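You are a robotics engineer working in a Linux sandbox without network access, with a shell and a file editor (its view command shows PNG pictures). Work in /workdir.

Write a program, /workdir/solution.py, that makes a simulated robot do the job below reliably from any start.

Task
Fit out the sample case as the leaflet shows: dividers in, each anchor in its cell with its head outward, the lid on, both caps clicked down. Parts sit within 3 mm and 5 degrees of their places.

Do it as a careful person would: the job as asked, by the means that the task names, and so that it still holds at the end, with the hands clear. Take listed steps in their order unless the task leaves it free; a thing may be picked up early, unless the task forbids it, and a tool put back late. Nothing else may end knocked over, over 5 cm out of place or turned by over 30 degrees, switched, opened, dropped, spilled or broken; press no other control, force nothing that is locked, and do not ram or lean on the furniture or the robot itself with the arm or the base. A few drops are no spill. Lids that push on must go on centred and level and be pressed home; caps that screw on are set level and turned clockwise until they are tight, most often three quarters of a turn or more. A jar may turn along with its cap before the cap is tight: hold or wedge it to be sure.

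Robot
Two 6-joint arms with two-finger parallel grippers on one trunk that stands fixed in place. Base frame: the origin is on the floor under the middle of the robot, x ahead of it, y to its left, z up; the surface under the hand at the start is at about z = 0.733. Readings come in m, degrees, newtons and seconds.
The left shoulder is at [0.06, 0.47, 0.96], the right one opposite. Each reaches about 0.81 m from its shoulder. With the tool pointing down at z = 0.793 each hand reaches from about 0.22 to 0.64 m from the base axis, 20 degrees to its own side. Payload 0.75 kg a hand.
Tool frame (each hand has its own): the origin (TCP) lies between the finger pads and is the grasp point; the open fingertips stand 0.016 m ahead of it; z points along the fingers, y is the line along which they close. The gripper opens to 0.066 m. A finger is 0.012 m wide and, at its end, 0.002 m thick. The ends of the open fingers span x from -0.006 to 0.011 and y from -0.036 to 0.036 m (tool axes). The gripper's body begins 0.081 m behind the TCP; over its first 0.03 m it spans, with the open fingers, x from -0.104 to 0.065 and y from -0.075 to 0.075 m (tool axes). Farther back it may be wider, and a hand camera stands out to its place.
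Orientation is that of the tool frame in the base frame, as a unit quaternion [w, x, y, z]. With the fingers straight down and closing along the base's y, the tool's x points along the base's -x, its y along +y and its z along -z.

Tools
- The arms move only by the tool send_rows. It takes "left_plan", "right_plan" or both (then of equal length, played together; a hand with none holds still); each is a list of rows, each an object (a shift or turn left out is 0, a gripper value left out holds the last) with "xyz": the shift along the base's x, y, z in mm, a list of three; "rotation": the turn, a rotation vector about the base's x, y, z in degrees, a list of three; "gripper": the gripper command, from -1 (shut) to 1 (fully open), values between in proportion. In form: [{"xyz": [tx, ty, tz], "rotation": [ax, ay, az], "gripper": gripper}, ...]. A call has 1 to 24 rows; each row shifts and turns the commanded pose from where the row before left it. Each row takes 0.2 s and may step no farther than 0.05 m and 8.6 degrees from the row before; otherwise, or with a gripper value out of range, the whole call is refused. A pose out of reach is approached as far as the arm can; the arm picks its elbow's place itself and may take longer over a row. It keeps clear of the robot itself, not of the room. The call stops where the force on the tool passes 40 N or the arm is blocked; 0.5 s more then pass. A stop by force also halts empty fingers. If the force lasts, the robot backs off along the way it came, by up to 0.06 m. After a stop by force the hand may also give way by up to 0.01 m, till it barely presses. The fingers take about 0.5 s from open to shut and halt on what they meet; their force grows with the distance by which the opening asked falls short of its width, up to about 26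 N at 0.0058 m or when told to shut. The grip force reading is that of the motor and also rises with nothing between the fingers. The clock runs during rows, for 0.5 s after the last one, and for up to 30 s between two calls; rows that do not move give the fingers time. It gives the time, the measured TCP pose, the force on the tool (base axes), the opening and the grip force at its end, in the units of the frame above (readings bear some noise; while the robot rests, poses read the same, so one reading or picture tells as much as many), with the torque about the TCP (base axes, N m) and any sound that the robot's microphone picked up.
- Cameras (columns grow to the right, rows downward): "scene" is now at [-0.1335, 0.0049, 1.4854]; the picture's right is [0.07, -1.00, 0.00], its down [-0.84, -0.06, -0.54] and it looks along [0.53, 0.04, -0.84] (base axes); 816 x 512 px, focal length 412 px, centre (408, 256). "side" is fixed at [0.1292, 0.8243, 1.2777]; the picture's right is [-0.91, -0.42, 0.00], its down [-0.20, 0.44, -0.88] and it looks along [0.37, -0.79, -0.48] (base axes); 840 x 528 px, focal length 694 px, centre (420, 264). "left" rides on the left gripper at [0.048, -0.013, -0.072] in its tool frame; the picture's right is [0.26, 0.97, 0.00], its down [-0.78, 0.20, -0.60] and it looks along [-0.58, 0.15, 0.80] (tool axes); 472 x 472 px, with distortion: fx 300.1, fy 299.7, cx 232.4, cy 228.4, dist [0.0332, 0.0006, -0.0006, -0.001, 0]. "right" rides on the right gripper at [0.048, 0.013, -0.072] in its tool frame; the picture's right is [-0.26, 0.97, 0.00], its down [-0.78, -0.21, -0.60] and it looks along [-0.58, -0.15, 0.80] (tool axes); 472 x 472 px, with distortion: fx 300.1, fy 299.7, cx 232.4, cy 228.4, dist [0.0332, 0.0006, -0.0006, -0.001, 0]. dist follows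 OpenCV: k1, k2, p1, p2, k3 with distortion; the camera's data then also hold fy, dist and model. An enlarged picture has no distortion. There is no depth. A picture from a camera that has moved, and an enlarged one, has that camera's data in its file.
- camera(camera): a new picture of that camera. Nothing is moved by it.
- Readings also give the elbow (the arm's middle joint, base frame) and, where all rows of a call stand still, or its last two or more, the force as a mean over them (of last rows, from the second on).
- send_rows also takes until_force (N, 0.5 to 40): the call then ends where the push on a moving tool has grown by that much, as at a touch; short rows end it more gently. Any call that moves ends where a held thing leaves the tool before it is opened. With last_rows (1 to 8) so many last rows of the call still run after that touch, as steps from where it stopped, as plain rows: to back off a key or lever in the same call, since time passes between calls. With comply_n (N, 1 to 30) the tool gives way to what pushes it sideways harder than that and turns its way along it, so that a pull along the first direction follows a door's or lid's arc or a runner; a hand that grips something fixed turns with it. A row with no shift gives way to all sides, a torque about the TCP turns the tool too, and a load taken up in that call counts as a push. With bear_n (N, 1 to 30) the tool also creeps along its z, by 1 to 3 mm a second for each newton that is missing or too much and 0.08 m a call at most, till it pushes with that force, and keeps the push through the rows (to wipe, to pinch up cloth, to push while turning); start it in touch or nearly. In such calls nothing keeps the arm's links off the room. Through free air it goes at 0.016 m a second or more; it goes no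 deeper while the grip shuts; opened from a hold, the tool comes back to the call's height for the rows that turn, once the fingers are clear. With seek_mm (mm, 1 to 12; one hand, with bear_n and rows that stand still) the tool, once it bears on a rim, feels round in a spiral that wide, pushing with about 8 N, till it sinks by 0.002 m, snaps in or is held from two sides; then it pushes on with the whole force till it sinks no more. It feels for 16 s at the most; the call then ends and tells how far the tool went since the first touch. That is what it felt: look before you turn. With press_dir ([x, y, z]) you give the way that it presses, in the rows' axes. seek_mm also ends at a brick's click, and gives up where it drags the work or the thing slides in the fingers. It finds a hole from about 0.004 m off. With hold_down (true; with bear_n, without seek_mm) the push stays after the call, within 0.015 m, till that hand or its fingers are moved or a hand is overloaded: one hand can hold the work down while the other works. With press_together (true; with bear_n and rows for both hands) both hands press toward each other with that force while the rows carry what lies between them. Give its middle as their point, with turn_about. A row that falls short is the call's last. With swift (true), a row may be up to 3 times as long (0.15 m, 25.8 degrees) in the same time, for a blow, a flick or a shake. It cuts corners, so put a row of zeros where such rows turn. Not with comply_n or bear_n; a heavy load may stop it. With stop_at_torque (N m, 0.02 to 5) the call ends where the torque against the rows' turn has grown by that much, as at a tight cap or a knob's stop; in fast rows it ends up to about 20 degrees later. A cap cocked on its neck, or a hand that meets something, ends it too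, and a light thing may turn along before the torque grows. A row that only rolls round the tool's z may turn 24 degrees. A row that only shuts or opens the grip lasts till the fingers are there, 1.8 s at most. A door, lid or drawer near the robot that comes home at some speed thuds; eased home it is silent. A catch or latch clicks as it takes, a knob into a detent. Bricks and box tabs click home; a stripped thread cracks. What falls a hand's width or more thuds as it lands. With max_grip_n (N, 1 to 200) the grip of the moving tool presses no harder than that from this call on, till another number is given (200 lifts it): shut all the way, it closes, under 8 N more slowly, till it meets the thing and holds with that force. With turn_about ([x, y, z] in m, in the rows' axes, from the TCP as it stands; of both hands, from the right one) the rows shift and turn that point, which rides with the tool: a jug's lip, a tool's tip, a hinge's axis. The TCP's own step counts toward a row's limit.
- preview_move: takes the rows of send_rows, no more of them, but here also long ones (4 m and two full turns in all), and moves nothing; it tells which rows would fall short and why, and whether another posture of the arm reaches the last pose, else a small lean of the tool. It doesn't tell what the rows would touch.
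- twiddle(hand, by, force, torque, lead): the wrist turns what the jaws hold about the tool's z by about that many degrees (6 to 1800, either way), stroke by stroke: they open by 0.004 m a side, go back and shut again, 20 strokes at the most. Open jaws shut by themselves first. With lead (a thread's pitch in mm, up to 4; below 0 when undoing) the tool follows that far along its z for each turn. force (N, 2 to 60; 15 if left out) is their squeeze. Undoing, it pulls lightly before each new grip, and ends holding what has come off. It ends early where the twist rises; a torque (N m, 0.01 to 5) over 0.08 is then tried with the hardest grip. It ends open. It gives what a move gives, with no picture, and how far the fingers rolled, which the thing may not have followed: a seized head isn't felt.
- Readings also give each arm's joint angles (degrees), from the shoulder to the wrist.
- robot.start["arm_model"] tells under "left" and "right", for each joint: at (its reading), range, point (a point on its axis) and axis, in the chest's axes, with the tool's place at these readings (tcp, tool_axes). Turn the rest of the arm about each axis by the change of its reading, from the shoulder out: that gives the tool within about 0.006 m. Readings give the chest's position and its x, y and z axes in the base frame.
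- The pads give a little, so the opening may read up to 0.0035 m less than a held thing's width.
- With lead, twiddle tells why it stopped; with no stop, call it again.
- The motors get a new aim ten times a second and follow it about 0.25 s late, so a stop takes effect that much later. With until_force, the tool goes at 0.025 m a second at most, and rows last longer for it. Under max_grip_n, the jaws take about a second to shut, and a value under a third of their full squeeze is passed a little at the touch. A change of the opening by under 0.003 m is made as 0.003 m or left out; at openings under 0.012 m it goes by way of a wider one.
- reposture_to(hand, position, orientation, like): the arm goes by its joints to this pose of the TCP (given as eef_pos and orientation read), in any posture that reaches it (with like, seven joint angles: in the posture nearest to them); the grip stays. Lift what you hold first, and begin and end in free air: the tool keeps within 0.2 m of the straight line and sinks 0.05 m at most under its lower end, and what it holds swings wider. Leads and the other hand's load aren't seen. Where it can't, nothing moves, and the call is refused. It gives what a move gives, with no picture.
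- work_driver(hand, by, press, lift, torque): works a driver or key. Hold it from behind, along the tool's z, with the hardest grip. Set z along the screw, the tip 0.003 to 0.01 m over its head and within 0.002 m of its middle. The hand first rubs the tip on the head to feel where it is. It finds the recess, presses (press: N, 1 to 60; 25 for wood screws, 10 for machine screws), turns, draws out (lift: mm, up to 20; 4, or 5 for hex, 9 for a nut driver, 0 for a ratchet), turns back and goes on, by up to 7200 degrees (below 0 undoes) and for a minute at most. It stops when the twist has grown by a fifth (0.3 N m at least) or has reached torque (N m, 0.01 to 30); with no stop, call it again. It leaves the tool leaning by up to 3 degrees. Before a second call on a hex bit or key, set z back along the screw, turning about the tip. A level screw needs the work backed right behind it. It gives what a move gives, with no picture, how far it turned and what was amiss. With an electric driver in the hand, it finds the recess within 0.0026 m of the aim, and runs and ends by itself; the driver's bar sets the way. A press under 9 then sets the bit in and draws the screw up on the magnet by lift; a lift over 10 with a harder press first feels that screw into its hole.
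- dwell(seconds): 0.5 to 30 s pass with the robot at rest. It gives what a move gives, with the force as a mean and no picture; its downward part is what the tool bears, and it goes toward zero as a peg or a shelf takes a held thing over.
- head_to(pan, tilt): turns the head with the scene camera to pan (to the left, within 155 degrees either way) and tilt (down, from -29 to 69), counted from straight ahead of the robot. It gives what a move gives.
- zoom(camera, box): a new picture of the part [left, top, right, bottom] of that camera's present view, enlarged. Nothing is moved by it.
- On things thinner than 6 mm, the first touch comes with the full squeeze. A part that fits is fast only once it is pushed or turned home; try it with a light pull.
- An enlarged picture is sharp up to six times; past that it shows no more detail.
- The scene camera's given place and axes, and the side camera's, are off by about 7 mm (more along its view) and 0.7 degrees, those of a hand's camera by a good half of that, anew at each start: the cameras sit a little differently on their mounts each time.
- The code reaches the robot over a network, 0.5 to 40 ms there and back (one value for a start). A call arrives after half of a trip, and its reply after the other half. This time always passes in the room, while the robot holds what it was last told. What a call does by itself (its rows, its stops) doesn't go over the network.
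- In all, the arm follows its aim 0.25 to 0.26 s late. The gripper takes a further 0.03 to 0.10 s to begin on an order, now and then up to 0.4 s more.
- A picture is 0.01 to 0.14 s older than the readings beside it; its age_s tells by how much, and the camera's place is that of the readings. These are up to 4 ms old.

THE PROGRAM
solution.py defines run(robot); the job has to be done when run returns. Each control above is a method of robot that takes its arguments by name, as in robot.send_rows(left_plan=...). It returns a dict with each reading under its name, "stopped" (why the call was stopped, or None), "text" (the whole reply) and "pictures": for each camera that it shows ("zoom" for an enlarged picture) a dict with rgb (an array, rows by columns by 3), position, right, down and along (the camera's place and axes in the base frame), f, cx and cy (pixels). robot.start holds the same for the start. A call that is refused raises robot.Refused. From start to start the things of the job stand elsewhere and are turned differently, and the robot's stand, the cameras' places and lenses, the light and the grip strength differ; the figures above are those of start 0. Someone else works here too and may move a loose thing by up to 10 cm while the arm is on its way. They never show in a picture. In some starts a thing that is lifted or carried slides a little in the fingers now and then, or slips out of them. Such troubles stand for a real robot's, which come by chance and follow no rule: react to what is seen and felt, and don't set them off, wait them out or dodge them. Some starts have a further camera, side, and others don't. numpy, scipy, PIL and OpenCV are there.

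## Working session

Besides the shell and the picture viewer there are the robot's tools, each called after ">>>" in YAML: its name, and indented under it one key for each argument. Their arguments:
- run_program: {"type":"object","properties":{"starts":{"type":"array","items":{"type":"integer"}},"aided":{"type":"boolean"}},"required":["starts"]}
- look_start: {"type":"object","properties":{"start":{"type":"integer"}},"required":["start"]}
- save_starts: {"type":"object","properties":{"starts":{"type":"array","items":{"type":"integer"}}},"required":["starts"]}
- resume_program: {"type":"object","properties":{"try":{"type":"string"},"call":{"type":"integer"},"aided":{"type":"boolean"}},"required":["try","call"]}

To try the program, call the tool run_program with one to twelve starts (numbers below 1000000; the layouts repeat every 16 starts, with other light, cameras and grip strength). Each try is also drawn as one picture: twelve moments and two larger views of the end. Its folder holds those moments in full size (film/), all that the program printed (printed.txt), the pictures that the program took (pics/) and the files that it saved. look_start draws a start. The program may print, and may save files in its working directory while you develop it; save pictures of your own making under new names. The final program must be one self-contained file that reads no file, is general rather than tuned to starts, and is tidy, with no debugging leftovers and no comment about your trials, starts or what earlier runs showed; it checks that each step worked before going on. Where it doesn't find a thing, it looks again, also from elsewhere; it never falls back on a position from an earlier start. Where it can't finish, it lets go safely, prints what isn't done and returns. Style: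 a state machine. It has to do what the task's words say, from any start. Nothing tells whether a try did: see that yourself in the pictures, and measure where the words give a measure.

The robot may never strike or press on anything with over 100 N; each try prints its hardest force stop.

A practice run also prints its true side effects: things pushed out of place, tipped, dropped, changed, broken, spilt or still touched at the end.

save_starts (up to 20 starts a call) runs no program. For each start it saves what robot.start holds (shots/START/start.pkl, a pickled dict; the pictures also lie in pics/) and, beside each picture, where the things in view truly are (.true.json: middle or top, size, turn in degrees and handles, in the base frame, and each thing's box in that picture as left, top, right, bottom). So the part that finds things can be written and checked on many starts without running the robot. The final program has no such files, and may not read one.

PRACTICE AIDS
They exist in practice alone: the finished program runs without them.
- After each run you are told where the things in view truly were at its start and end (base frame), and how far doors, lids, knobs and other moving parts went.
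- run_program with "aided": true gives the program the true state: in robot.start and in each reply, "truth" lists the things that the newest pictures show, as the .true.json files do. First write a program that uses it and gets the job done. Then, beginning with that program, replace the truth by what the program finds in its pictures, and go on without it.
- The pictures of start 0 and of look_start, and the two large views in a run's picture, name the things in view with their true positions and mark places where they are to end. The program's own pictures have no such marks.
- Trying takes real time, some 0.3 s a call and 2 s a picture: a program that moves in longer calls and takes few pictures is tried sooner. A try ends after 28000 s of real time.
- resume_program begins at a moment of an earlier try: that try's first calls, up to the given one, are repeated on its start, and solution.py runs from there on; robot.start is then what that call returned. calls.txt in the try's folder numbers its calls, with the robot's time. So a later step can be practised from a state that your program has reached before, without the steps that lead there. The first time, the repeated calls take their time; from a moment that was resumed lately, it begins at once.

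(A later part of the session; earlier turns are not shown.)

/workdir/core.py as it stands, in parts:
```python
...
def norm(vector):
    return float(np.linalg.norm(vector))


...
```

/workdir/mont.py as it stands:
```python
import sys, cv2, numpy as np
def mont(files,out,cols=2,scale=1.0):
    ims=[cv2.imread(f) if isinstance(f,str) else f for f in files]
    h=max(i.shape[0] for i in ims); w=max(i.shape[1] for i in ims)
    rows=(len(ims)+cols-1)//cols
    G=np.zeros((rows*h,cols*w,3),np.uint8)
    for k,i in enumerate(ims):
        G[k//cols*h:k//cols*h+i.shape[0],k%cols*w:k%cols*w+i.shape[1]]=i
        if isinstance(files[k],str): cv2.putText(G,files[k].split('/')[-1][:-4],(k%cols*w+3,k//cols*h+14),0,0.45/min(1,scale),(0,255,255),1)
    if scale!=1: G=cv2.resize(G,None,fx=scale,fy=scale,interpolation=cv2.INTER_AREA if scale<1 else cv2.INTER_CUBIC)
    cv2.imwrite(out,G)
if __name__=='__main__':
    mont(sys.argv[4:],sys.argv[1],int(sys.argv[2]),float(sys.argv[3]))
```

>>> run_program:
  starts: [340,341,342,343,344,345,346,347,348,349,350,351]

```text
start 340: the program ran to its end; ended at 2141 s after 1453 calls; force stops 0; side effects: none; picture: runs/070_start340/film.png
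truly, at the start (base frame, m): wooden sample case middle [0.548, -0.027, 0.756], turned 100.0 degrees; red cross divider middle [0.389, -0.324, 0.754], turned -96.0 degrees; white long divider middle [0.415, -0.327, 0.754], turned -96.0 degrees; white long divider middle [0.441, -0.33, 0.754], turned -96.0 degrees; white long divider middle [0.467, -0.332, 0.754], turned -96.0 degrees; white long divider middle [0.493, -0.335, 0.754], turned -96.0 degrees; gold countersunk anchor middle [0.573, 0.355, 0.741], turned 80.0 degrees; gold stud anchor middle [0.47, 0.222, 0.741], turned 98.0 degrees; gold dome anchor middle [0.739, 0.365, 0.741], turned -124.0 degrees; gold hook anchor middle [0.523, 0.196, 0.742], turned 90.0 degrees; gold eye anchor middle [0.352, 0.313, 0.742], turned 88.0 degrees; silver countersunk anchor middle [0.448, 0.385, 0.741], turned -98.0 degrees; silver stud anchor middle [0.666, 0.197, 0.741], turned 95.0 degrees; silver dome anchor middle [0.377, 0.14, 0.741], turned -85.0 degrees; silver hook anchor middle [0.588, 0.203, 0.742], turned -103.0 degrees; silver eye anchor middle [0.5, 0.374, 0.742], turned 90.0 degrees
truly, at the end (base frame, m): wooden sample case middle [0.378, 0.031, 0.756], turned 91.0 degrees; red cross divider middle [0.378, 0.031, 0.751], turned -178.0 degrees; white long divider middle [0.324, 0.03, 0.751], turned -88.0 degrees; white long divider middle [0.36, 0.031, 0.751], turned -89.0 degrees; white long divider middle [0.395, 0.032, 0.751], turned -89.0 degrees; white long divider middle [0.432, 0.033, 0.751], turned -88.0 degrees; gold countersunk anchor middle [0.451, -0.024, 0.747], turned -88.0 degrees; gold stud anchor middle [0.417, -0.023, 0.747], turned -89.0 degrees; gold dome anchor middle [0.381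, -0.023, 0.748], turned -168.0 degrees; gold hook anchor middle [0.348, -0.024, 0.748], turned -178.0 degrees; gold eye anchor middle [0.308, -0.028, 0.749], turned -5.0 degrees; silver countersunk anchor middle [0.447, 0.087, 0.747], turned 39.0 degrees; silver stud anchor middle [0.411, 0.086, 0.747], turned 174.0 degrees; silver dome anchor middle [0.375, 0.086, 0.748], turned 37.0 degrees; silver hook anchor middle [0.34, 0.087, 0.748], turned 0.0 degrees; silver eye anchor middle [0.304, 0.085, 0.749], turned 19.0 degrees
Setback: no hand reaches the gold countersunk anchor.
The case is fitted out and closed.

start 341: the program ran to its end; ended at 1050 s after 651 calls; force stops 0; side effects: none; picture: runs/070_start341/film.png
truly, at the start (base frame, m): wooden sample case middle [0.495, 0.01, 0.759], turned -89.0 degrees; red cross divider middle [0.309, -0.305, 0.758], turned -87.0 degrees; white long divider middle [0.335, -0.304, 0.758], turned -87.0 degrees; white long divider middle [0.361, -0.303, 0.758], turned -87.0 degrees; white long divider middle [0.387, -0.301, 0.758], turned -87.0 degrees; white long divider middle [0.413, -0.3, 0.758], turned -87.0 degrees; gold countersunk anchor middle [0.537, 0.35, 0.744], turned 99.0 degrees; gold stud anchor middle [0.402, 0.216, 0.744], turned 81.0 degrees; gold dome anchor middle [0.587, 0.365, 0.745], turned -90.0 degrees; gold hook anchor middle [0.475, 0.229, 0.745], turned 89.0 degrees; gold eye anchor middle [0.33, 0.405, 0.745], turned 89.0 degrees; silver countersunk anchor middle [0.419, 0.413, 0.744], turned -92.0 degrees; silver stud anchor middle [0.581, 0.219, 0.744], turned 98.0 degrees; silver dome anchor middle [0.347, 0.147, 0.745], turned -87.0 degrees; silver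 hook anchor middle [0.527, 0.234, 0.745], turned -90.0 degrees; silver eye anchor middle [0.47, 0.364, 0.745], turned 87.0 degrees
truly, at the end (base frame, m): wooden sample case middle [0.348, 0.04, 0.759], turned -89.0 degrees; red cross divider middle [0.348, 0.04, 0.755], turned 1.0 degrees; white long divider middle [0.294, 0.039, 0.755], turned -89.0 degrees; white long divider middle [0.331, 0.04, 0.755], turned -89.0 degrees; white long divider middle [0.389, -0.304, 0.768], turned -87.0 degrees; white long divider middle [0.412, -0.3, 0.758], turned -87.0 degrees; gold countersunk anchor middle [0.537, 0.35, 0.744], turned 99.0 degrees; gold stud anchor middle [0.375, 0.26, 0.744], turned 21.0 degrees; gold dome anchor middle [0.587, 0.365, 0.745], turned -90.0 degrees; gold hook anchor middle [0.475, 0.229, 0.745], turned 89.0 degrees; gold eye anchor middle [0.33, 0.405, 0.745], turned 89.0 degrees; silver countersunk anchor middle [0.419, 0.413, 0.744], turned -92.0 degrees; silver stud anchor middle [0.581, 0.219, 0.744], turned 98.0 degrees; silver dome anchor middle [0.486, 0.49, 0.745], turned -56.0 degrees; silver hook anchor middle [0.527, 0.234, 0.745], turned -90.0 degrees; silver eye anchor middle [0.47, 0.364, 0.745], turned 87.0 degrees
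Setback: the right arm stopped: stopped in row 7 (right hand): the held thing left the tool; the commanded pose is now the measured one.
Setback: the long divider 3 is not where it was.
Setback: the long divider 3 is not where it was.
Setback: the long divider 3 is not where it was.
Giving up: could not find the long divider 3.
Not done: long divider 3, long divider 4, gold eye anchor, gold hook anchor, gold dome anchor, gold stud anchor, gold countersunk anchor, silver eye anchor, silver hook anchor, silver dome anchor, silver stud anchor, silver countersunk anchor, lid, first cap, second cap.

start 342: the program ran to its end; ended at 1519 s after 1053 calls; force stops 0; side effects: none; picture: runs/070_start342/film.png
truly, at the start (base frame, m): wooden sample case middle [0.491, 0.087, 0.761], turned -74.0 degrees; red cross divider middle [0.297, -0.243, 0.759], turned -86.0 degrees; white long divider middle [0.323, -0.242, 0.759], turned -86.0 degrees; white long divider middle [0.349, -0.24, 0.759], turned -86.0 degrees; white long divider middle [0.375, -0.238, 0.759], turned -86.0 degrees; white long divider middle [0.401, -0.236, 0.759], turned -86.0 degrees; gold countersunk anchor middle [0.452, 0.466, 0.745], turned 100.0 degrees; gold stud anchor middle [0.341, 0.303, 0.746], turned 68.0 degrees; gold dome anchor middle [0.58, 0.409, 0.746], turned -84.0 degrees; gold hook anchor middle [0.411, 0.308, 0.747], turned 97.0 degrees; gold eye anchor middle [0.249, 0.415, 0.747], turned 99.0 degrees; silver countersunk anchor middle [0.319, 0.457, 0.745], turned -82.0 degrees; silver stud anchor middle [0.539, 0.31, 0.746], turned 95.0 degrees; silver dome anchor middle [0.267, 0.291, 0.746], turned -87.0 degrees; silver hook anchor middle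 [0.468, 0.338, 0.747], turned -75.0 degrees; silver eye anchor middle [0.376, 0.429, 0.747], turned 88.0 degrees
truly, at the end (base frame, m): wooden sample case middle [0.348, 0.031, 0.761], turned -85.0 degrees; red cross divider middle [0.348, 0.031, 0.756], turned -175.0 degrees; white long divider middle [0.294, 0.026, 0.756], turned -85.0 degrees; white long divider middle [0.33, 0.03, 0.756], turned -85.0 degrees; white long divider middle [0.366, 0.033, 0.756], turned -85.0 degrees; white long divider middle [0.402, 0.036, 0.756], turned -85.0 degrees; gold countersunk anchor middle [0.271, 0.08, 0.752], turned 91.0 degrees; gold stud anchor middle [0.309, 0.082, 0.752], turned 143.0 degrees; gold dome anchor middle [0.344, 0.085, 0.752], turned 112.0 degrees; gold hook anchor middle [0.379, 0.089, 0.753], turned 5.0 degrees; gold eye anchor middle [0.414, 0.094, 0.753], turned 96.0 degrees; silver countersunk anchor middle [0.282, -0.031, 0.752], turned -85.0 degrees; silver stud anchor middle [0.317, -0.028, 0.752], turned -53.0 degrees; silver dome anchor middle [0.354, -0.024, 0.752], turned -100.0 degrees; silver hook anchor middle [0.388, -0.022, 0.753], turned -175.0 degrees; silver eye anchor middle [0.425, -0.017, 0.753], turned -127.0 degrees
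Setback: the case is not where it was.
The case is fitted out and closed.

start 343: the program ran to its end; ended at 1619 s after 1169 calls; force stops 0; side effects: none; picture: runs/070_start343/film.png
truly, at the start (base frame, m): wooden sample case middle [0.551, -0.008, 0.76], turned 84.0 degrees; red cross divider middle [0.251, -0.327, 0.759], turned -100.0 degrees; white long divider middle [0.276, -0.332, 0.759], turned -100.0 degrees; white long divider middle [0.302, -0.337, 0.759], turned -100.0 degrees; white long divider middle [0.327, -0.341, 0.759], turned -100.0 degrees; white long divider middle [0.353, -0.346, 0.759], turned -100.0 degrees; gold countersunk anchor middle [0.556, 0.351, 0.745], turned 73.0 degrees; gold stud anchor middle [0.403, 0.199, 0.746], turned 84.0 degrees; gold dome anchor middle [0.672, 0.346, 0.746], turned -112.0 degrees; gold hook anchor middle [0.458, 0.212, 0.747], turned 86.0 degrees; gold eye anchor middle [0.33, 0.272, 0.747], turned 107.0 degrees; silver countersunk anchor middle [0.434, 0.336, 0.745], turned -113.0 degrees; silver stud anchor middle [0.644, 0.21, 0.746], turned 63.0 degrees; silver dome anchor middle [0.326, 0.153, 0.746], turned -73.0 degrees; silver hook anchor middle [0.568, 0.205, 0.747], turned -86.0 degrees; silver eye anchor middle [0.497, 0.359, 0.747], turned 80.0 degrees
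truly, at the end (base frame, m): wooden sample case middle [0.354, 0.041, 0.76], turned 84.0 degrees; red cross divider middle [0.354, 0.041, 0.756], turned -6.0 degrees; white long divider middle [0.301, 0.047, 0.756], turned -96.0 degrees; white long divider middle [0.336, 0.043, 0.756], turned -96.0 degrees; white long divider middle [0.372, 0.039, 0.756], turned -96.0 degrees; white long divider middle [0.408, 0.036, 0.756], turned -96.0 degrees; gold countersunk anchor middle [0.42, -0.021, 0.751], turned -107.0 degrees; gold stud anchor middle [0.384, -0.017, 0.752], turned -96.0 degrees; gold dome anchor middle [0.348, -0.013, 0.752], turned -179.0 degrees; gold hook anchor middle [0.313, -0.01, 0.752], turned 174.0 degrees; gold eye anchor middle [0.278, -0.007, 0.753], turned -136.0 degrees; silver countersunk anchor middle [0.431, 0.088, 0.751], turned 84.0 degrees; silver stud anchor middle [0.395, 0.092, 0.752], turned 168.0 degrees; silver dome anchor middle [0.36, 0.096, 0.752], turned 82.0 degrees; silver hook anchor middle [0.324, 0.1, 0.752], turned -6.0 degrees; silver eye anchor middle [0.288, 0.103, 0.753], turned 86.0 degrees
The case is fitted out and closed.

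start 344: the program ran to its end; ended at 1536 s after 1104 calls; force stops 0; side effects: none; picture: runs/070_start344/film.png
truly, at the start (base frame, m): wooden sample case middle [0.515, 0.044, 0.749], turned -102.0 degrees; red cross divider middle [0.281, -0.273, 0.748], turned -92.0 degrees; white long divider middle [0.307, -0.274, 0.748], turned -92.0 degrees; white long divider middle [0.333, -0.275, 0.748], turned -92.0 degrees; white long divider middle [0.359, -0.276, 0.748], turned -92.0 degrees; white long divider middle [0.385, -0.277, 0.748], turned -92.0 degrees; gold countersunk anchor middle [0.483, 0.467, 0.734], turned 77.0 degrees; gold stud anchor middle [0.356, 0.262, 0.734], turned 82.0 degrees; gold dome anchor middle [0.567, 0.452, 0.734], turned -105.0 degrees; gold hook anchor middle [0.406, 0.3, 0.735], turned 89.0 degrees; gold eye anchor middle [0.317, 0.439, 0.735], turned 93.0 degrees; silver countersunk anchor middle [0.374, 0.473, 0.734], turned -86.0 degrees; silver stud anchor middle [0.594, 0.284, 0.734], turned 80.0 degrees; silver dome anchor middle [0.306, 0.299, 0.734], turned -90.0 degrees; silver hook anchor middle [0.501, 0.309, 0.735], turned -74.0 degrees; silver eye anchor middle [0.421, 0.431, 0.735], turned 91.0 degrees
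truly, at the end (base frame, m): wooden sample case middle [0.344, 0.036, 0.749], turned -91.0 degrees; red cross divider middle [0.344, 0.037, 0.745], turned 179.0 degrees; white long divider middle [0.289, 0.037, 0.745], turned -91.0 degrees; white long divider middle [0.326, 0.037, 0.745], turned -91.0 degrees; white long divider middle [0.361, 0.037, 0.745], turned -91.0 degrees; white long divider middle [0.397, 0.036, 0.745], turned -91.0 degrees; gold countersunk anchor middle [0.273, 0.093, 0.74], turned 115.0 degrees; gold stud anchor middle [0.307, 0.091, 0.74], turned 90.0 degrees; gold dome anchor middle [0.343, 0.091, 0.741], turned 64.0 degrees; gold hook anchor middle [0.38, 0.091, 0.741], turned -1.0 degrees; gold eye anchor middle [0.416, 0.091, 0.742], turned 105.0 degrees; silver countersunk anchor middle [0.271, -0.017, 0.74], turned -91.0 degrees; silver stud anchor middle [0.307, -0.019, 0.741], turned -84.0 degrees; silver dome anchor middle [0.342, -0.018, 0.741], turned -94.0 degrees; silver hook anchor middle [0.378, -0.02, 0.741], turned 178.0 degrees; silver eye anchor middle [0.414, -0.021, 0.741], turned -91.0 degrees
The case is fitted out and closed.

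start 345: the program ran to its end; ended at 1692 s after 1132 calls; force stops 0; side effects: none; picture: runs/070_start345/film.png
truly, at the start (base frame, m): wooden sample case middle [0.464, 0.019, 0.755], turned -87.0 degrees; red cross divider middle [0.295, -0.313, 0.753], turned -91.0 degrees; white long divider middle [0.321, -0.313, 0.753], turned -91.0 degrees; white long divider middle [0.347, -0.314, 0.753], turned -91.0 degrees; white long divider middle [0.373, -0.314, 0.753], turned -91.0 degrees; white long divider middle [0.399, -0.314, 0.753], turned -91.0 degrees; gold countersunk anchor middle [0.588, 0.348, 0.739], turned 99.0 degrees; gold stud anchor middle [0.342, 0.225, 0.74], turned 96.0 degrees; gold dome anchor middle [0.655, 0.364, 0.74], turned -95.0 degrees; gold hook anchor middle [0.416, 0.243, 0.741], turned 97.0 degrees; gold eye anchor middle [0.339, 0.366, 0.741], turned 91.0 degrees; silver countersunk anchor middle [0.229, 0.305, 0.739], turned -90.0 degrees; silver stud anchor middle [0.6, 0.221, 0.74], turned 114.0 degrees; silver dome anchor middle [0.291, 0.203, 0.74], turned -81.0 degrees; silver hook anchor middle [0.472, 0.228, 0.741], turned -85.0 degrees; silver eye anchor middle [0.518, 0.295, 0.741], turned 97.0 degrees
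truly, at the end (base frame, m): wooden sample case middle [0.352, 0.016, 0.755], turned -87.0 degrees; red cross divider middle [0.352, 0.015, 0.75], turned -177.0 degrees; white long divider middle [0.298, 0.012, 0.75], turned -87.0 degrees; white long divider middle [0.334, 0.015, 0.75], turned -87.0 degrees; white long divider middle [0.371, 0.016, 0.75], turned -87.0 degrees; white long divider middle [0.406, 0.019, 0.75], turned -87.0 degrees; gold countersunk anchor middle [0.277, 0.067, 0.746], turned 45.0 degrees; gold stud anchor middle [0.313, 0.067, 0.746], turned 119.0 degrees; gold dome anchor middle [0.349, 0.07, 0.746], turned 11.0 degrees; gold hook anchor middle [0.386, 0.073, 0.747], turned 4.0 degrees; gold eye anchor middle [0.421, 0.076, 0.747], turned 121.0 degrees; silver countersunk anchor middle [0.284, -0.044, 0.746], turned -2.0 degrees; silver stud anchor middle [0.319, -0.042, 0.746], turned -3.0 degrees; silver dome anchor middle [0.357, -0.039, 0.746], turned -84.0 degrees; silver hook anchor middle [0.391, -0.037, 0.747], turned -177.0 degrees; silver eye anchor middle [0.427, -0.036, 0.747], turned -85.0 degrees
The case is fitted out and closed.

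start 346: the program ran to its end; ended at 1576 s after 1128 calls; force stops 0; side effects: none; picture: runs/070_start346/film.png
truly, at the start (base frame, m): wooden sample case middle [0.477, 0.011, 0.753], turned -97.0 degrees; red cross divider middle [0.252, -0.318, 0.751], turned -84.0 degrees; white long divider middle [0.278, -0.315, 0.751], turned -84.0 degrees; white long divider middle [0.304, -0.312, 0.751], turned -84.0 degrees; white long divider middle [0.329, -0.309, 0.751], turned -84.0 degrees; white long divider middle [0.355, -0.307, 0.751], turned -84.0 degrees; gold countersunk anchor middle [0.552, 0.37, 0.737], turned 97.0 degrees; gold stud anchor middle [0.297, 0.148, 0.738], turned 72.0 degrees; gold dome anchor middle [0.696, 0.27, 0.738], turned -76.0 degrees; gold hook anchor middle [0.47, 0.243, 0.739], turned 97.0 degrees; gold eye anchor middle [0.345, 0.419, 0.739], turned 80.0 degrees; silver countersunk anchor middle [0.444, 0.4, 0.737], turned -86.0 degrees; silver stud anchor middle [0.614, 0.208, 0.738], turned 62.0 degrees; silver dome anchor middle [0.332, 0.269, 0.738], turned -99.0 degrees; silver hook anchor middle [0.55, 0.207, 0.739], turned -98.0 degrees; silver eye anchor middle [0.494, 0.37, 0.739], turned 83.0 degrees
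truly, at the end (base frame, m): wooden sample case middle [0.352, 0.031, 0.753], turned -87.0 degrees; red cross divider middle [0.352, 0.032, 0.748], turned 3.0 degrees; white long divider middle [0.298, 0.028, 0.748], turned -87.0 degrees; white long divider middle [0.334, 0.031, 0.748], turned -87.0 degrees; white long divider middle [0.369, 0.033, 0.748], turned -87.0 degrees; white long divider middle [0.406, 0.035, 0.748], turned -87.0 degrees; gold countersunk anchor middle [0.278, 0.084, 0.744], turned 145.0 degrees; gold stud anchor middle [0.313, 0.084, 0.744], turned 132.0 degrees; gold dome anchor middle [0.35, 0.086, 0.744], turned 10.0 degrees; gold hook anchor middle [0.385, 0.088, 0.745], turned 4.0 degrees; gold eye anchor middle [0.421, 0.091, 0.745], turned 112.0 degrees; silver countersunk anchor middle [0.283, -0.029, 0.744], turned -87.0 degrees; silver stud anchor middle [0.318, -0.026, 0.744], turned -3.0 degrees; silver dome anchor middle [0.355, -0.024, 0.744], turned -89.0 degrees; silver hook anchor middle [0.391, -0.022, 0.745], turned -177.0 degrees; silver eye anchor middle [0.425, -0.02, 0.745], turned -44.0 degrees
The case is fitted out and closed.

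start 347: the program ran to its end; ended at 1543 s after 1097 calls; force stops 0; side effects: none; picture: runs/070_start347/film.png
truly, at the start (base frame, m): wooden sample case middle [0.547, -0.031, 0.762], turned -91.0 degrees; red cross divider middle [0.345, -0.312, 0.761], turned -93.0 degrees; white long divider middle [0.371, -0.313, 0.761], turned -93.0 degrees; white long divider middle [0.397, -0.314, 0.761], turned -93.0 degrees; white long divider middle [0.423, -0.315, 0.761], turned -93.0 degrees; white long divider middle [0.449, -0.317, 0.761], turned -93.0 degrees; gold countersunk anchor middle [0.617, 0.301, 0.747], turned 89.0 degrees; gold stud anchor middle [0.479, 0.179, 0.748], turned 88.0 degrees; gold dome anchor middle [0.716, 0.284, 0.748], turned -96.0 degrees; gold hook anchor middle [0.548, 0.181, 0.749], turned 79.0 degrees; gold eye anchor middle [0.395, 0.332, 0.749], turned 88.0 degrees; silver countersunk anchor middle [0.477, 0.316, 0.747], turned -97.0 degrees; silver stud anchor middle [0.66, 0.188, 0.748], turned 97.0 degrees; silver dome anchor middle [0.403, 0.133, 0.748], turned -104.0 degrees; silver hook anchor middle [0.599, 0.173, 0.749], turned -93.0 degrees; silver eye anchor middle [0.553, 0.312, 0.749], turned 103.0 degrees
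truly, at the end (base frame, m): wooden sample case middle [0.372, 0.048, 0.762], turned -91.0 degrees; red cross divider middle [0.372, 0.048, 0.758], turned -1.0 degrees; white long divider middle [0.318, 0.049, 0.758], turned -91.0 degrees; white long divider middle [0.354, 0.049, 0.758], turned -91.0 degrees; white long divider middle [0.39, 0.048, 0.758], turned -91.0 degrees; white long divider middle [0.426, 0.047, 0.758], turned -91.0 degrees; gold countersunk anchor middle [0.302, 0.104, 0.753], turned 149.0 degrees; gold stud anchor middle [0.338, 0.103, 0.754], turned 87.0 degrees; gold dome anchor middle [0.372, 0.103, 0.754], turned 6.0 degrees; gold hook anchor middle [0.409, 0.103, 0.754], turned -1.0 degrees; gold eye anchor middle [0.445, 0.103, 0.755], turned 133.0 degrees; silver countersunk anchor middle [0.3, -0.007, 0.753], turned -90.0 degrees; silver stud anchor middle [0.334, -0.007, 0.754], turned -6.0 degrees; silver dome anchor middle [0.372, -0.008, 0.754], turned -144.0 degrees; silver hook anchor middle [0.407, -0.008, 0.754], turned 179.0 degrees; silver eye anchor middle [0.443, -0.009, 0.755], turned -73.0 degrees
Setback: the gold hook anchor is not where it was.
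The case is fitted out and closed.

start 348: the program ran to its end; ended at 1725 s after 1218 calls; force stops 0; side effects: none; picture: runs/070_start348/film.png
truly, at the start (base frame, m): wooden sample case middle [0.446, -0.032, 0.747], turned -92.0 degrees; red cross divider middle [0.282, -0.378, 0.746], turned -90.0 degrees; white long divider middle [0.308, -0.378, 0.746], turned -90.0 degrees; white long divider middle [0.334, -0.377, 0.746], turned -90.0 degrees; white long divider middle [0.36, -0.377, 0.746], turned -90.0 degrees; white long divider middle [0.386, -0.377, 0.746], turned -90.0 degrees; gold countersunk anchor middle [0.478, 0.313, 0.732], turned 92.0 degrees; gold stud anchor middle [0.319, 0.189, 0.733], turned 97.0 degrees; gold dome anchor middle [0.534, 0.353, 0.733], turned -102.0 degrees; gold hook anchor middle [0.392, 0.178, 0.734], turned 75.0 degrees; gold eye anchor middle [0.298, 0.319, 0.734], turned 99.0 degrees; silver countersunk anchor middle [0.377, 0.337, 0.732], turned -83.0 degrees; silver stud anchor middle [0.544, 0.231, 0.733], turned 94.0 degrees; silver dome anchor middle [0.251, 0.121, 0.733], turned -89.0 degrees; silver hook anchor middle [0.498, 0.196, 0.734], turned -86.0 degrees; silver eye anchor middle [0.423, 0.314, 0.734], turned 92.0 degrees
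truly, at the end (base frame, m): wooden sample case middle [0.36, 0.04, 0.747], turned -92.0 degrees; red cross divider middle [0.36, 0.039, 0.743], turned -3.0 degrees; white long divider middle [0.306, 0.042, 0.743], turned -92.0 degrees; white long divider middle [0.342, 0.04, 0.743], turned -92.0 degrees; white long divider middle [0.378, 0.038, 0.743], turned -92.0 degrees; white long divider middle [0.414, 0.037, 0.743], turned -92.0 degrees; gold countersunk anchor middle [0.291, 0.097, 0.738], turned 98.0 degrees; gold stud anchor middle [0.326, 0.096, 0.739], turned 87.0 degrees; gold dome anchor middle [0.363, 0.095, 0.739], turned 145.0 degrees; gold hook anchor middle [0.399, 0.093, 0.739], turned -2.0 degrees; gold eye anchor middle [0.435, 0.091, 0.74], turned 139.0 degrees; silver countersunk anchor middle [0.286, -0.014, 0.738], turned -92.0 degrees; silver stud anchor middle [0.321, -0.015, 0.739], turned -93.0 degrees; silver dome anchor middle [0.358, -0.015, 0.739], turned -112.0 degrees; silver hook anchor middle [0.394, -0.017, 0.739], turned 178.0 degrees; silver eye anchor middle [0.429, -0.02, 0.74], turned -93.0 degrees
Setback: the silver hook anchor has rolled on.
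The case is fitted out and closed.

start 349: the program ran to its end; ended at 1652 s after 1162 calls; force stops 0; side effects: none; picture: runs/070_start349/film.png
truly, at the start (base frame, m): wooden sample case middle [0.598, 0.027, 0.746], turned -80.0 degrees; red cross divider middle [0.375, -0.292, 0.744], turned -87.0 degrees; white long divider middle [0.401, -0.29, 0.744], turned -87.0 degrees; white long divider middle [0.427, -0.289, 0.744], turned -87.0 degrees; white long divider middle [0.453, -0.288, 0.744], turned -87.0 degrees; white long divider middle [0.479, -0.287, 0.744], turned -87.0 degrees; gold countersunk anchor middle [0.584, 0.389, 0.73], turned 93.0 degrees; gold stud anchor middle [0.47, 0.274, 0.731], turned 91.0 degrees; gold dome anchor middle [0.701, 0.324, 0.731], turned -69.0 degrees; gold hook anchor middle [0.524, 0.27, 0.732], turned 96.0 degrees; gold eye anchor middle [0.386, 0.396, 0.732], turned 111.0 degrees; silver countersunk anchor middle [0.444, 0.391, 0.73], turned -89.0 degrees; silver stud anchor middle [0.625, 0.266, 0.731], turned 89.0 degrees; silver dome anchor middle [0.408, 0.208, 0.731], turned -77.0 degrees; silver hook anchor middle [0.573, 0.252, 0.732], turned -89.0 degrees; silver eye anchor middle [0.517, 0.396, 0.732], turned 81.0 degrees
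truly, at the end (base frame, m): wooden sample case middle [0.381, 0.038, 0.746], turned -90.0 degrees; red cross divider middle [0.381, 0.038, 0.741], turned 0.0 degrees; white long divider middle [0.327, 0.038, 0.741], turned -90.0 degrees; white long divider middle [0.363, 0.038, 0.741], turned -90.0 degrees; white long divider middle [0.399, 0.038, 0.741], turned -90.0 degrees; white long divider middle [0.435, 0.038, 0.741], turned -90.0 degrees; gold countersunk anchor middle [0.31, 0.093, 0.737], turned 158.0 degrees; gold stud anchor middle [0.345, 0.092, 0.737], turned 88.0 degrees; gold dome anchor middle [0.38, 0.094, 0.737], turned 6.0 degrees; gold hook anchor middle [0.417, 0.094, 0.738], turned 1.0 degrees; gold eye anchor middle [0.452, 0.093, 0.738], turned 92.0 degrees; silver countersunk anchor middle [0.309, -0.018, 0.737], turned -90.0 degrees; silver stud anchor middle [0.345, -0.018, 0.737], turned -7.0 degrees; silver dome anchor middle [0.381, -0.018, 0.737], turned -96.0 degrees; silver hook anchor middle [0.417, -0.018, 0.738], turned -180.0 degrees; silver eye anchor middle [0.453, -0.017, 0.738], turned -104.0 degrees
Setback: the gold hook anchor has rolled on.
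Setback: the silver hook anchor has rolled on.
The case is fitted out and closed.

start 350: the program ran to its end; ended at 1621 s after 1136 calls; force stops 0; side effects: none; picture: runs/070_start350/film.png
truly, at the start (base frame, m): wooden sample case middle [0.452, 0.015, 0.751], turned -94.0 degrees; red cross divider middle [0.27, -0.268, 0.749], turned -91.0 degrees; white long divider middle [0.296, -0.268, 0.749], turned -91.0 degrees; white long divider middle [0.322, -0.268, 0.749], turned -91.0 degrees; white long divider middle [0.348, -0.269, 0.749], turned -91.0 degrees; white long divider middle [0.374, -0.269, 0.749], turned -91.0 degrees; gold countersunk anchor middle [0.52, 0.416, 0.735], turned 81.0 degrees; gold stud anchor middle [0.372, 0.239, 0.736], turned 90.0 degrees; gold dome anchor middle [0.605, 0.364, 0.736], turned -126.0 degrees; gold hook anchor middle [0.445, 0.233, 0.737], turned 76.0 degrees; gold eye anchor middle [0.313, 0.277, 0.737], turned 105.0 degrees; silver countersunk anchor middle [0.374, 0.384, 0.735], turned -93.0 degrees; silver stud anchor middle [0.617, 0.124, 0.736], turned 90.0 degrees; silver dome anchor middle [0.287, 0.124, 0.736], turned -106.0 degrees; silver hook anchor middle [0.516, 0.295, 0.737], turned -75.0 degrees; silver eye anchor middle [0.44, 0.39, 0.737], turned 92.0 degrees
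truly, at the end (base frame, m): wooden sample case middle [0.345, 0.033, 0.751], turned -93.0 degrees; red cross divider middle [0.345, 0.032, 0.746], turned -3.0 degrees; white long divider middle [0.29, 0.036, 0.746], turned -93.0 degrees; white long divider middle [0.327, 0.033, 0.746], turned -93.0 degrees; white long divider middle [0.362, 0.031, 0.746], turned -93.0 degrees; white long divider middle [0.398, 0.03, 0.746], turned -93.0 degrees; gold countersunk anchor middle [0.276, 0.091, 0.742], turned 87.0 degrees; gold stud anchor middle [0.312, 0.089, 0.742], turned 87.0 degrees; gold dome anchor middle [0.347, 0.087, 0.742], turned 93.0 degrees; gold hook anchor middle [0.383, 0.086, 0.743], turned -3.0 degrees; gold eye anchor middle [0.419, 0.084, 0.743], turned 94.0 degrees; silver countersunk anchor middle [0.27, -0.02, 0.742], turned -93.0 degrees; silver stud anchor middle [0.306, -0.021, 0.742], turned -9.0 degrees; silver dome anchor middle [0.341, -0.024, 0.742], turned -94.0 degrees; silver hook anchor middle [0.377, -0.024, 0.743], turned 177.0 degrees; silver eye anchor middle [0.413, -0.027, 0.743], turned -51.0 degrees
The case is fitted out and closed.

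start 351: the program ran to its end; ended at 601 s after 450 calls; force stops 0; side effects: none; picture: runs/070_start351/film.png
truly, at the start (base frame, m): wooden sample case middle [0.478, 0.074, 0.756], turned 5.0 degrees; red cross divider middle [0.339, -0.258, 0.755], turned -55.0 degrees; white long divider middle [0.36, -0.243, 0.755], turned -55.0 degrees; white long divider middle [0.382, -0.228, 0.755], turned -55.0 degrees; white long divider middle [0.403, -0.213, 0.755], turned -55.0 degrees; white long divider middle [0.424, -0.198, 0.755], turned -55.0 degrees; gold countersunk anchor middle [0.48, 0.434, 0.741], turned 88.0 degrees; gold stud anchor middle [0.378, 0.315, 0.741], turned 102.0 degrees; gold dome anchor middle [0.639, 0.351, 0.741], turned -108.0 degrees; gold hook anchor middle [0.441, 0.252, 0.742], turned 94.0 degrees; gold eye anchor middle [0.254, 0.412, 0.742], turned 94.0 degrees; silver countersunk anchor middle [0.364, 0.441, 0.741], turned -96.0 degrees; silver stud anchor middle [0.56, 0.259, 0.741], turned 93.0 degrees; silver dome anchor middle [0.316, 0.293, 0.741], turned -72.0 degrees; silver hook anchor middle [0.487, 0.264, 0.742], turned -84.0 degrees; silver eye anchor middle [0.426, 0.438, 0.742], turned 99.0 degrees
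truly, at the end (base frame, m): wooden sample case middle [0.363, 0.047, 0.756], turned 25.0 degrees; red cross divider middle [0.363, 0.047, 0.752], turned -64.0 degrees; white long divider middle [0.387, -0.001, 0.752], turned 25.0 degrees; white long divider middle [0.371, 0.031, 0.752], turned 25.0 degrees; white long divider middle [0.355, 0.063, 0.752], turned 26.0 degrees; white long divider middle [0.34, 0.095, 0.752], turned 26.0 degrees; gold countersunk anchor middle [0.48, 0.434, 0.741], turned 88.0 degrees; gold stud anchor middle [0.378, 0.315, 0.741], turned 102.0 degrees; gold dome anchor middle [0.639, 0.351, 0.741], turned -108.0 degrees; gold hook anchor middle [0.441, 0.252, 0.742], turned 94.0 degrees; gold eye anchor middle [0.303, 0.535, 0.742], turned 95.0 degrees; silver countersunk anchor middle [0.364, 0.441, 0.741], turned -96.0 degrees; silver stud anchor middle [0.56, 0.259, 0.741], turned 93.0 degrees; silver dome anchor middle [0.316, 0.293, 0.741], turned -72.0 degrees; silver hook anchor middle [0.487, 0.264, 0.742], turned -84.0 degrees; silver eye anchor middle [0.426, 0.438, 0.742], turned 99.0 degrees
Setback: the left arm stopped: out of reach.
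Setback: the left arm stopped: out of reach.
Setback: the left arm stopped: out of reach.
Setback: the left arm stopped: out of reach.
Setback: the left arm stopped: out of reach.
Setback: the left arm stopped: out of reach.
Setback: the left arm stopped: out of reach.
Setback: the left arm stopped: out of reach.
Setback: the left arm stopped: out of reach.
Setback: the left arm stopped: out of reach.
Setback: the left arm stopped: out of reach.
Setback: the left arm stopped: out of reach.
Setback: the left arm stopped: out of reach.
Setback: the left arm stopped: out of reach.
Setback: the left arm stopped: out of reach.
Setback: the left arm stopped: out of reach.
Setback: the left arm stopped: out of reach.
Giving up: could not get past the setbacks with the gold eye anchor.
Not done: gold eye anchor, gold hook anchor, gold dome anchor, gold stud anchor, gold countersunk anchor, silver eye anchor, silver hook anchor, silver dome anchor, silver stud anchor, silver countersunk anchor, lid, first cap, second cap.
```

```bash
cd /workdir && ls runs/070_start340 runs/070_start340/film && ls runs/070_start340/pics | wc -l && ls runs/070_start340/pics | tail -12 && tail -5 runs/070_start340/calls.txt | cut -c1-300; ls runs/ | grep 070; ls /workdir
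```

```text
runs/070_start340:
calls.txt
film
film.png
pics
printed.txt
solution.py

runs/070_start340/film:
00_0s.png
01_57s.png
02_115s.png
03_190s.png
04_301s.png
05_469s.png
06_767s.png
07_948s.png
08_1171s.png
09_1450s.png
10_1790s.png
11_2141s.png
1622
985_zoom.json
985_zoom.png
990_zoom.json
990_zoom.png
991_zoom.json
991_zoom.png
992_zoom.json
992_zoom.png
996_zoom.json
996_zoom.png
997_zoom.json
997_zoom.png
1449 2129.9 s send_rows
1450 2130.0 s zoom
1451 2130.1 s zoom
1452 2131.1 s zoom
1453 2141.4 s send_rows
070_start340
070_start341
070_start342
070_start343
070_start344
070_start345
070_start346
070_start347
070_start348
070_start349
070_start350
070_start351
build.sh
core.py
data.py
dev.py
ed.py
ev.sh
explib.py
fin.py
kin.py
looks.py
mkres.py
mock.py
mont.py
moves.py
pics
pics.py
plot.py
py
replay.py
runs
seated.py
shots
solution.py
src
stack.py
start0
stills.py
stress.py
tmp
viz.py
```

```bash
cd /workdir && cat > off.py <<'E'
"""lines: start cx cy yaw  then 10 x,y pairs in the reply's order (gold cs,stud,dome,hook,eye; silver ...)"""
import sys,numpy as np
np.set_printoptions(precision=1,suppress=True,linewidth=200)
for l in sys.stdin:
    v=[float(x) for x in l.split()]
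    if not v: continue
    P=np.array(v[4:]).reshape(10,2)-v[1:3]
    want=np.array([[s*55.5,y] for s in(-1,1) for y in(-72,-36,0,36,72)])
    best=None
    for a in np.radians(v[3]+np.linspace(-.5,.5,11)):
        R=np.array([[np.cos(a),-np.sin(a)],[np.sin(a),np.cos(a)]]); d=P@R-want
        if best is None or np.abs(d).sum()<np.abs(best).sum(): best=d
    print(int(v[0]),'max %.1f'%np.linalg.norm(best,axis=1).max(),np.linalg.norm(best,axis=1))
E
./py off.py <<'E'
340 378 31 91 451 -24 417 -23 381 -23 348 -24 308 -28 447 87 411 86 375 86 340 87 304 85
342 348 31 -85 271 80 309 82 344 85 379 89 414 94 282 -31 317 -28 354 -24 388 -22 425 -17
343 354 41 84 420 -21 384 -17 348 -13 313 -10 278 -7 431 88 395 92 360 96 324 100 288 103
344 344 36 -91 273 93 307 91 343 91 380 91 416 91 271 -17 307 -19 342 -18 378 -20 414 -21
345 352 16 -87 277 67 313 67 349 70 386 73 421 76 284 -44 319 -42 357 -39 391 -37 427 -36
346 352 31 -87 278 84 313 84 350 86 385 88 421 91 283 -29 318 -26 355 -24 391 -22 425 -20
347 372 48 -91 302 104 338 103 372 103 409 103 445 103 300 -7 334 -7 372 -8 407 -8 443 -9
348 360 40 -92 291 97 326 96 363 95 399 93 435 91 286 -14 321 -15 358 -15 394 -17 429 -20
349 381 38 -90 310 93 345 92 380 94 417 94 452 93 309 -18 345 -18 381 -18 417 -18 453 -17
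350 345 33 -93 276 91 312 89 347 87 383 86 419 84 270 -20 306 -21 341 -24 377 -24 413 -27
E
ls runs/070_start340/pics | sort -n | tail -24 | tr '\n' ' '; cat pics.py
```

```text
340 max 4.8 [1.5 1.6 2.1 4.8 1.7 2.  2.1 1.6 1.6 0.7]
342 max 2.2 [0.5 2.2 1.8 0.7 1.1 0.5 0.5 0.8 1.6 0.5]
343 max 1.3 [0.6 0.9 1.2 0.7 1.3 0.9 0.7 0.4 0.1 0.6]
344 max 2.3 [0.3 2.3 2.  1.  1.2 1.2 0.1 1.8 1.  1.1]
345 max 2.3 [0.3 2.3 1.4 1.3 0.5 0.8 0.6 1.9 0.4 0.7]
346 max 1.9 [1.6 0.6 1.  0.3 0.8 0.8 1.  0.4 0.6 1.9]
347 max 1.6 [1.3 1.6 0.9 0.2 0.6 0.9 1.2 0.9 0.2 0.5]
348 max 1.7 [1.7 1.1 0.7 1.1 1.5 1.7 1.3 0.6 0.5 1.5]
349 max 1.5 [1.1 1.5 1.1 0.5 1.1 0.5 0.5 0.5 0.5 0.5]
350 max 1.9 [1.3 1.4 1.7 1.1 1.  1.5 0.5 1.9 1.  1.1]
1502_zoom.json 1502_zoom.png 1503_zoom.json 1503_zoom.png 1504_zoom.json 1504_zoom.png 1507_zoom.json 1507_zoom.png 1508_zoom.json 1508_zoom.png 1509_zoom.json 1509_zoom.png 1512_zoom.json 1512_zoom.png 1513_zoom.json 1513_zoom.png 1514_zoom.json 1514_zoom.png 1518_zoom.json 1518_zoom.png 1519_zoom.json 1519_zoom.png 1520_zoom.json 1520_zoom.png import sys,data,subprocess
log,P=data.load('runs/'+sys.argv[1]); P={o['i']:o for o in P}
k=[k for k in P[min(P)] if 'file' in k or 'path' in k][0]
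fs=[P[int(i)][k] for i in sys.argv[4:] if int(i) in P]
subprocess.run(['./py','mont.py','tmp/m.png',sys.argv[2],sys.argv[3],*fs])
```

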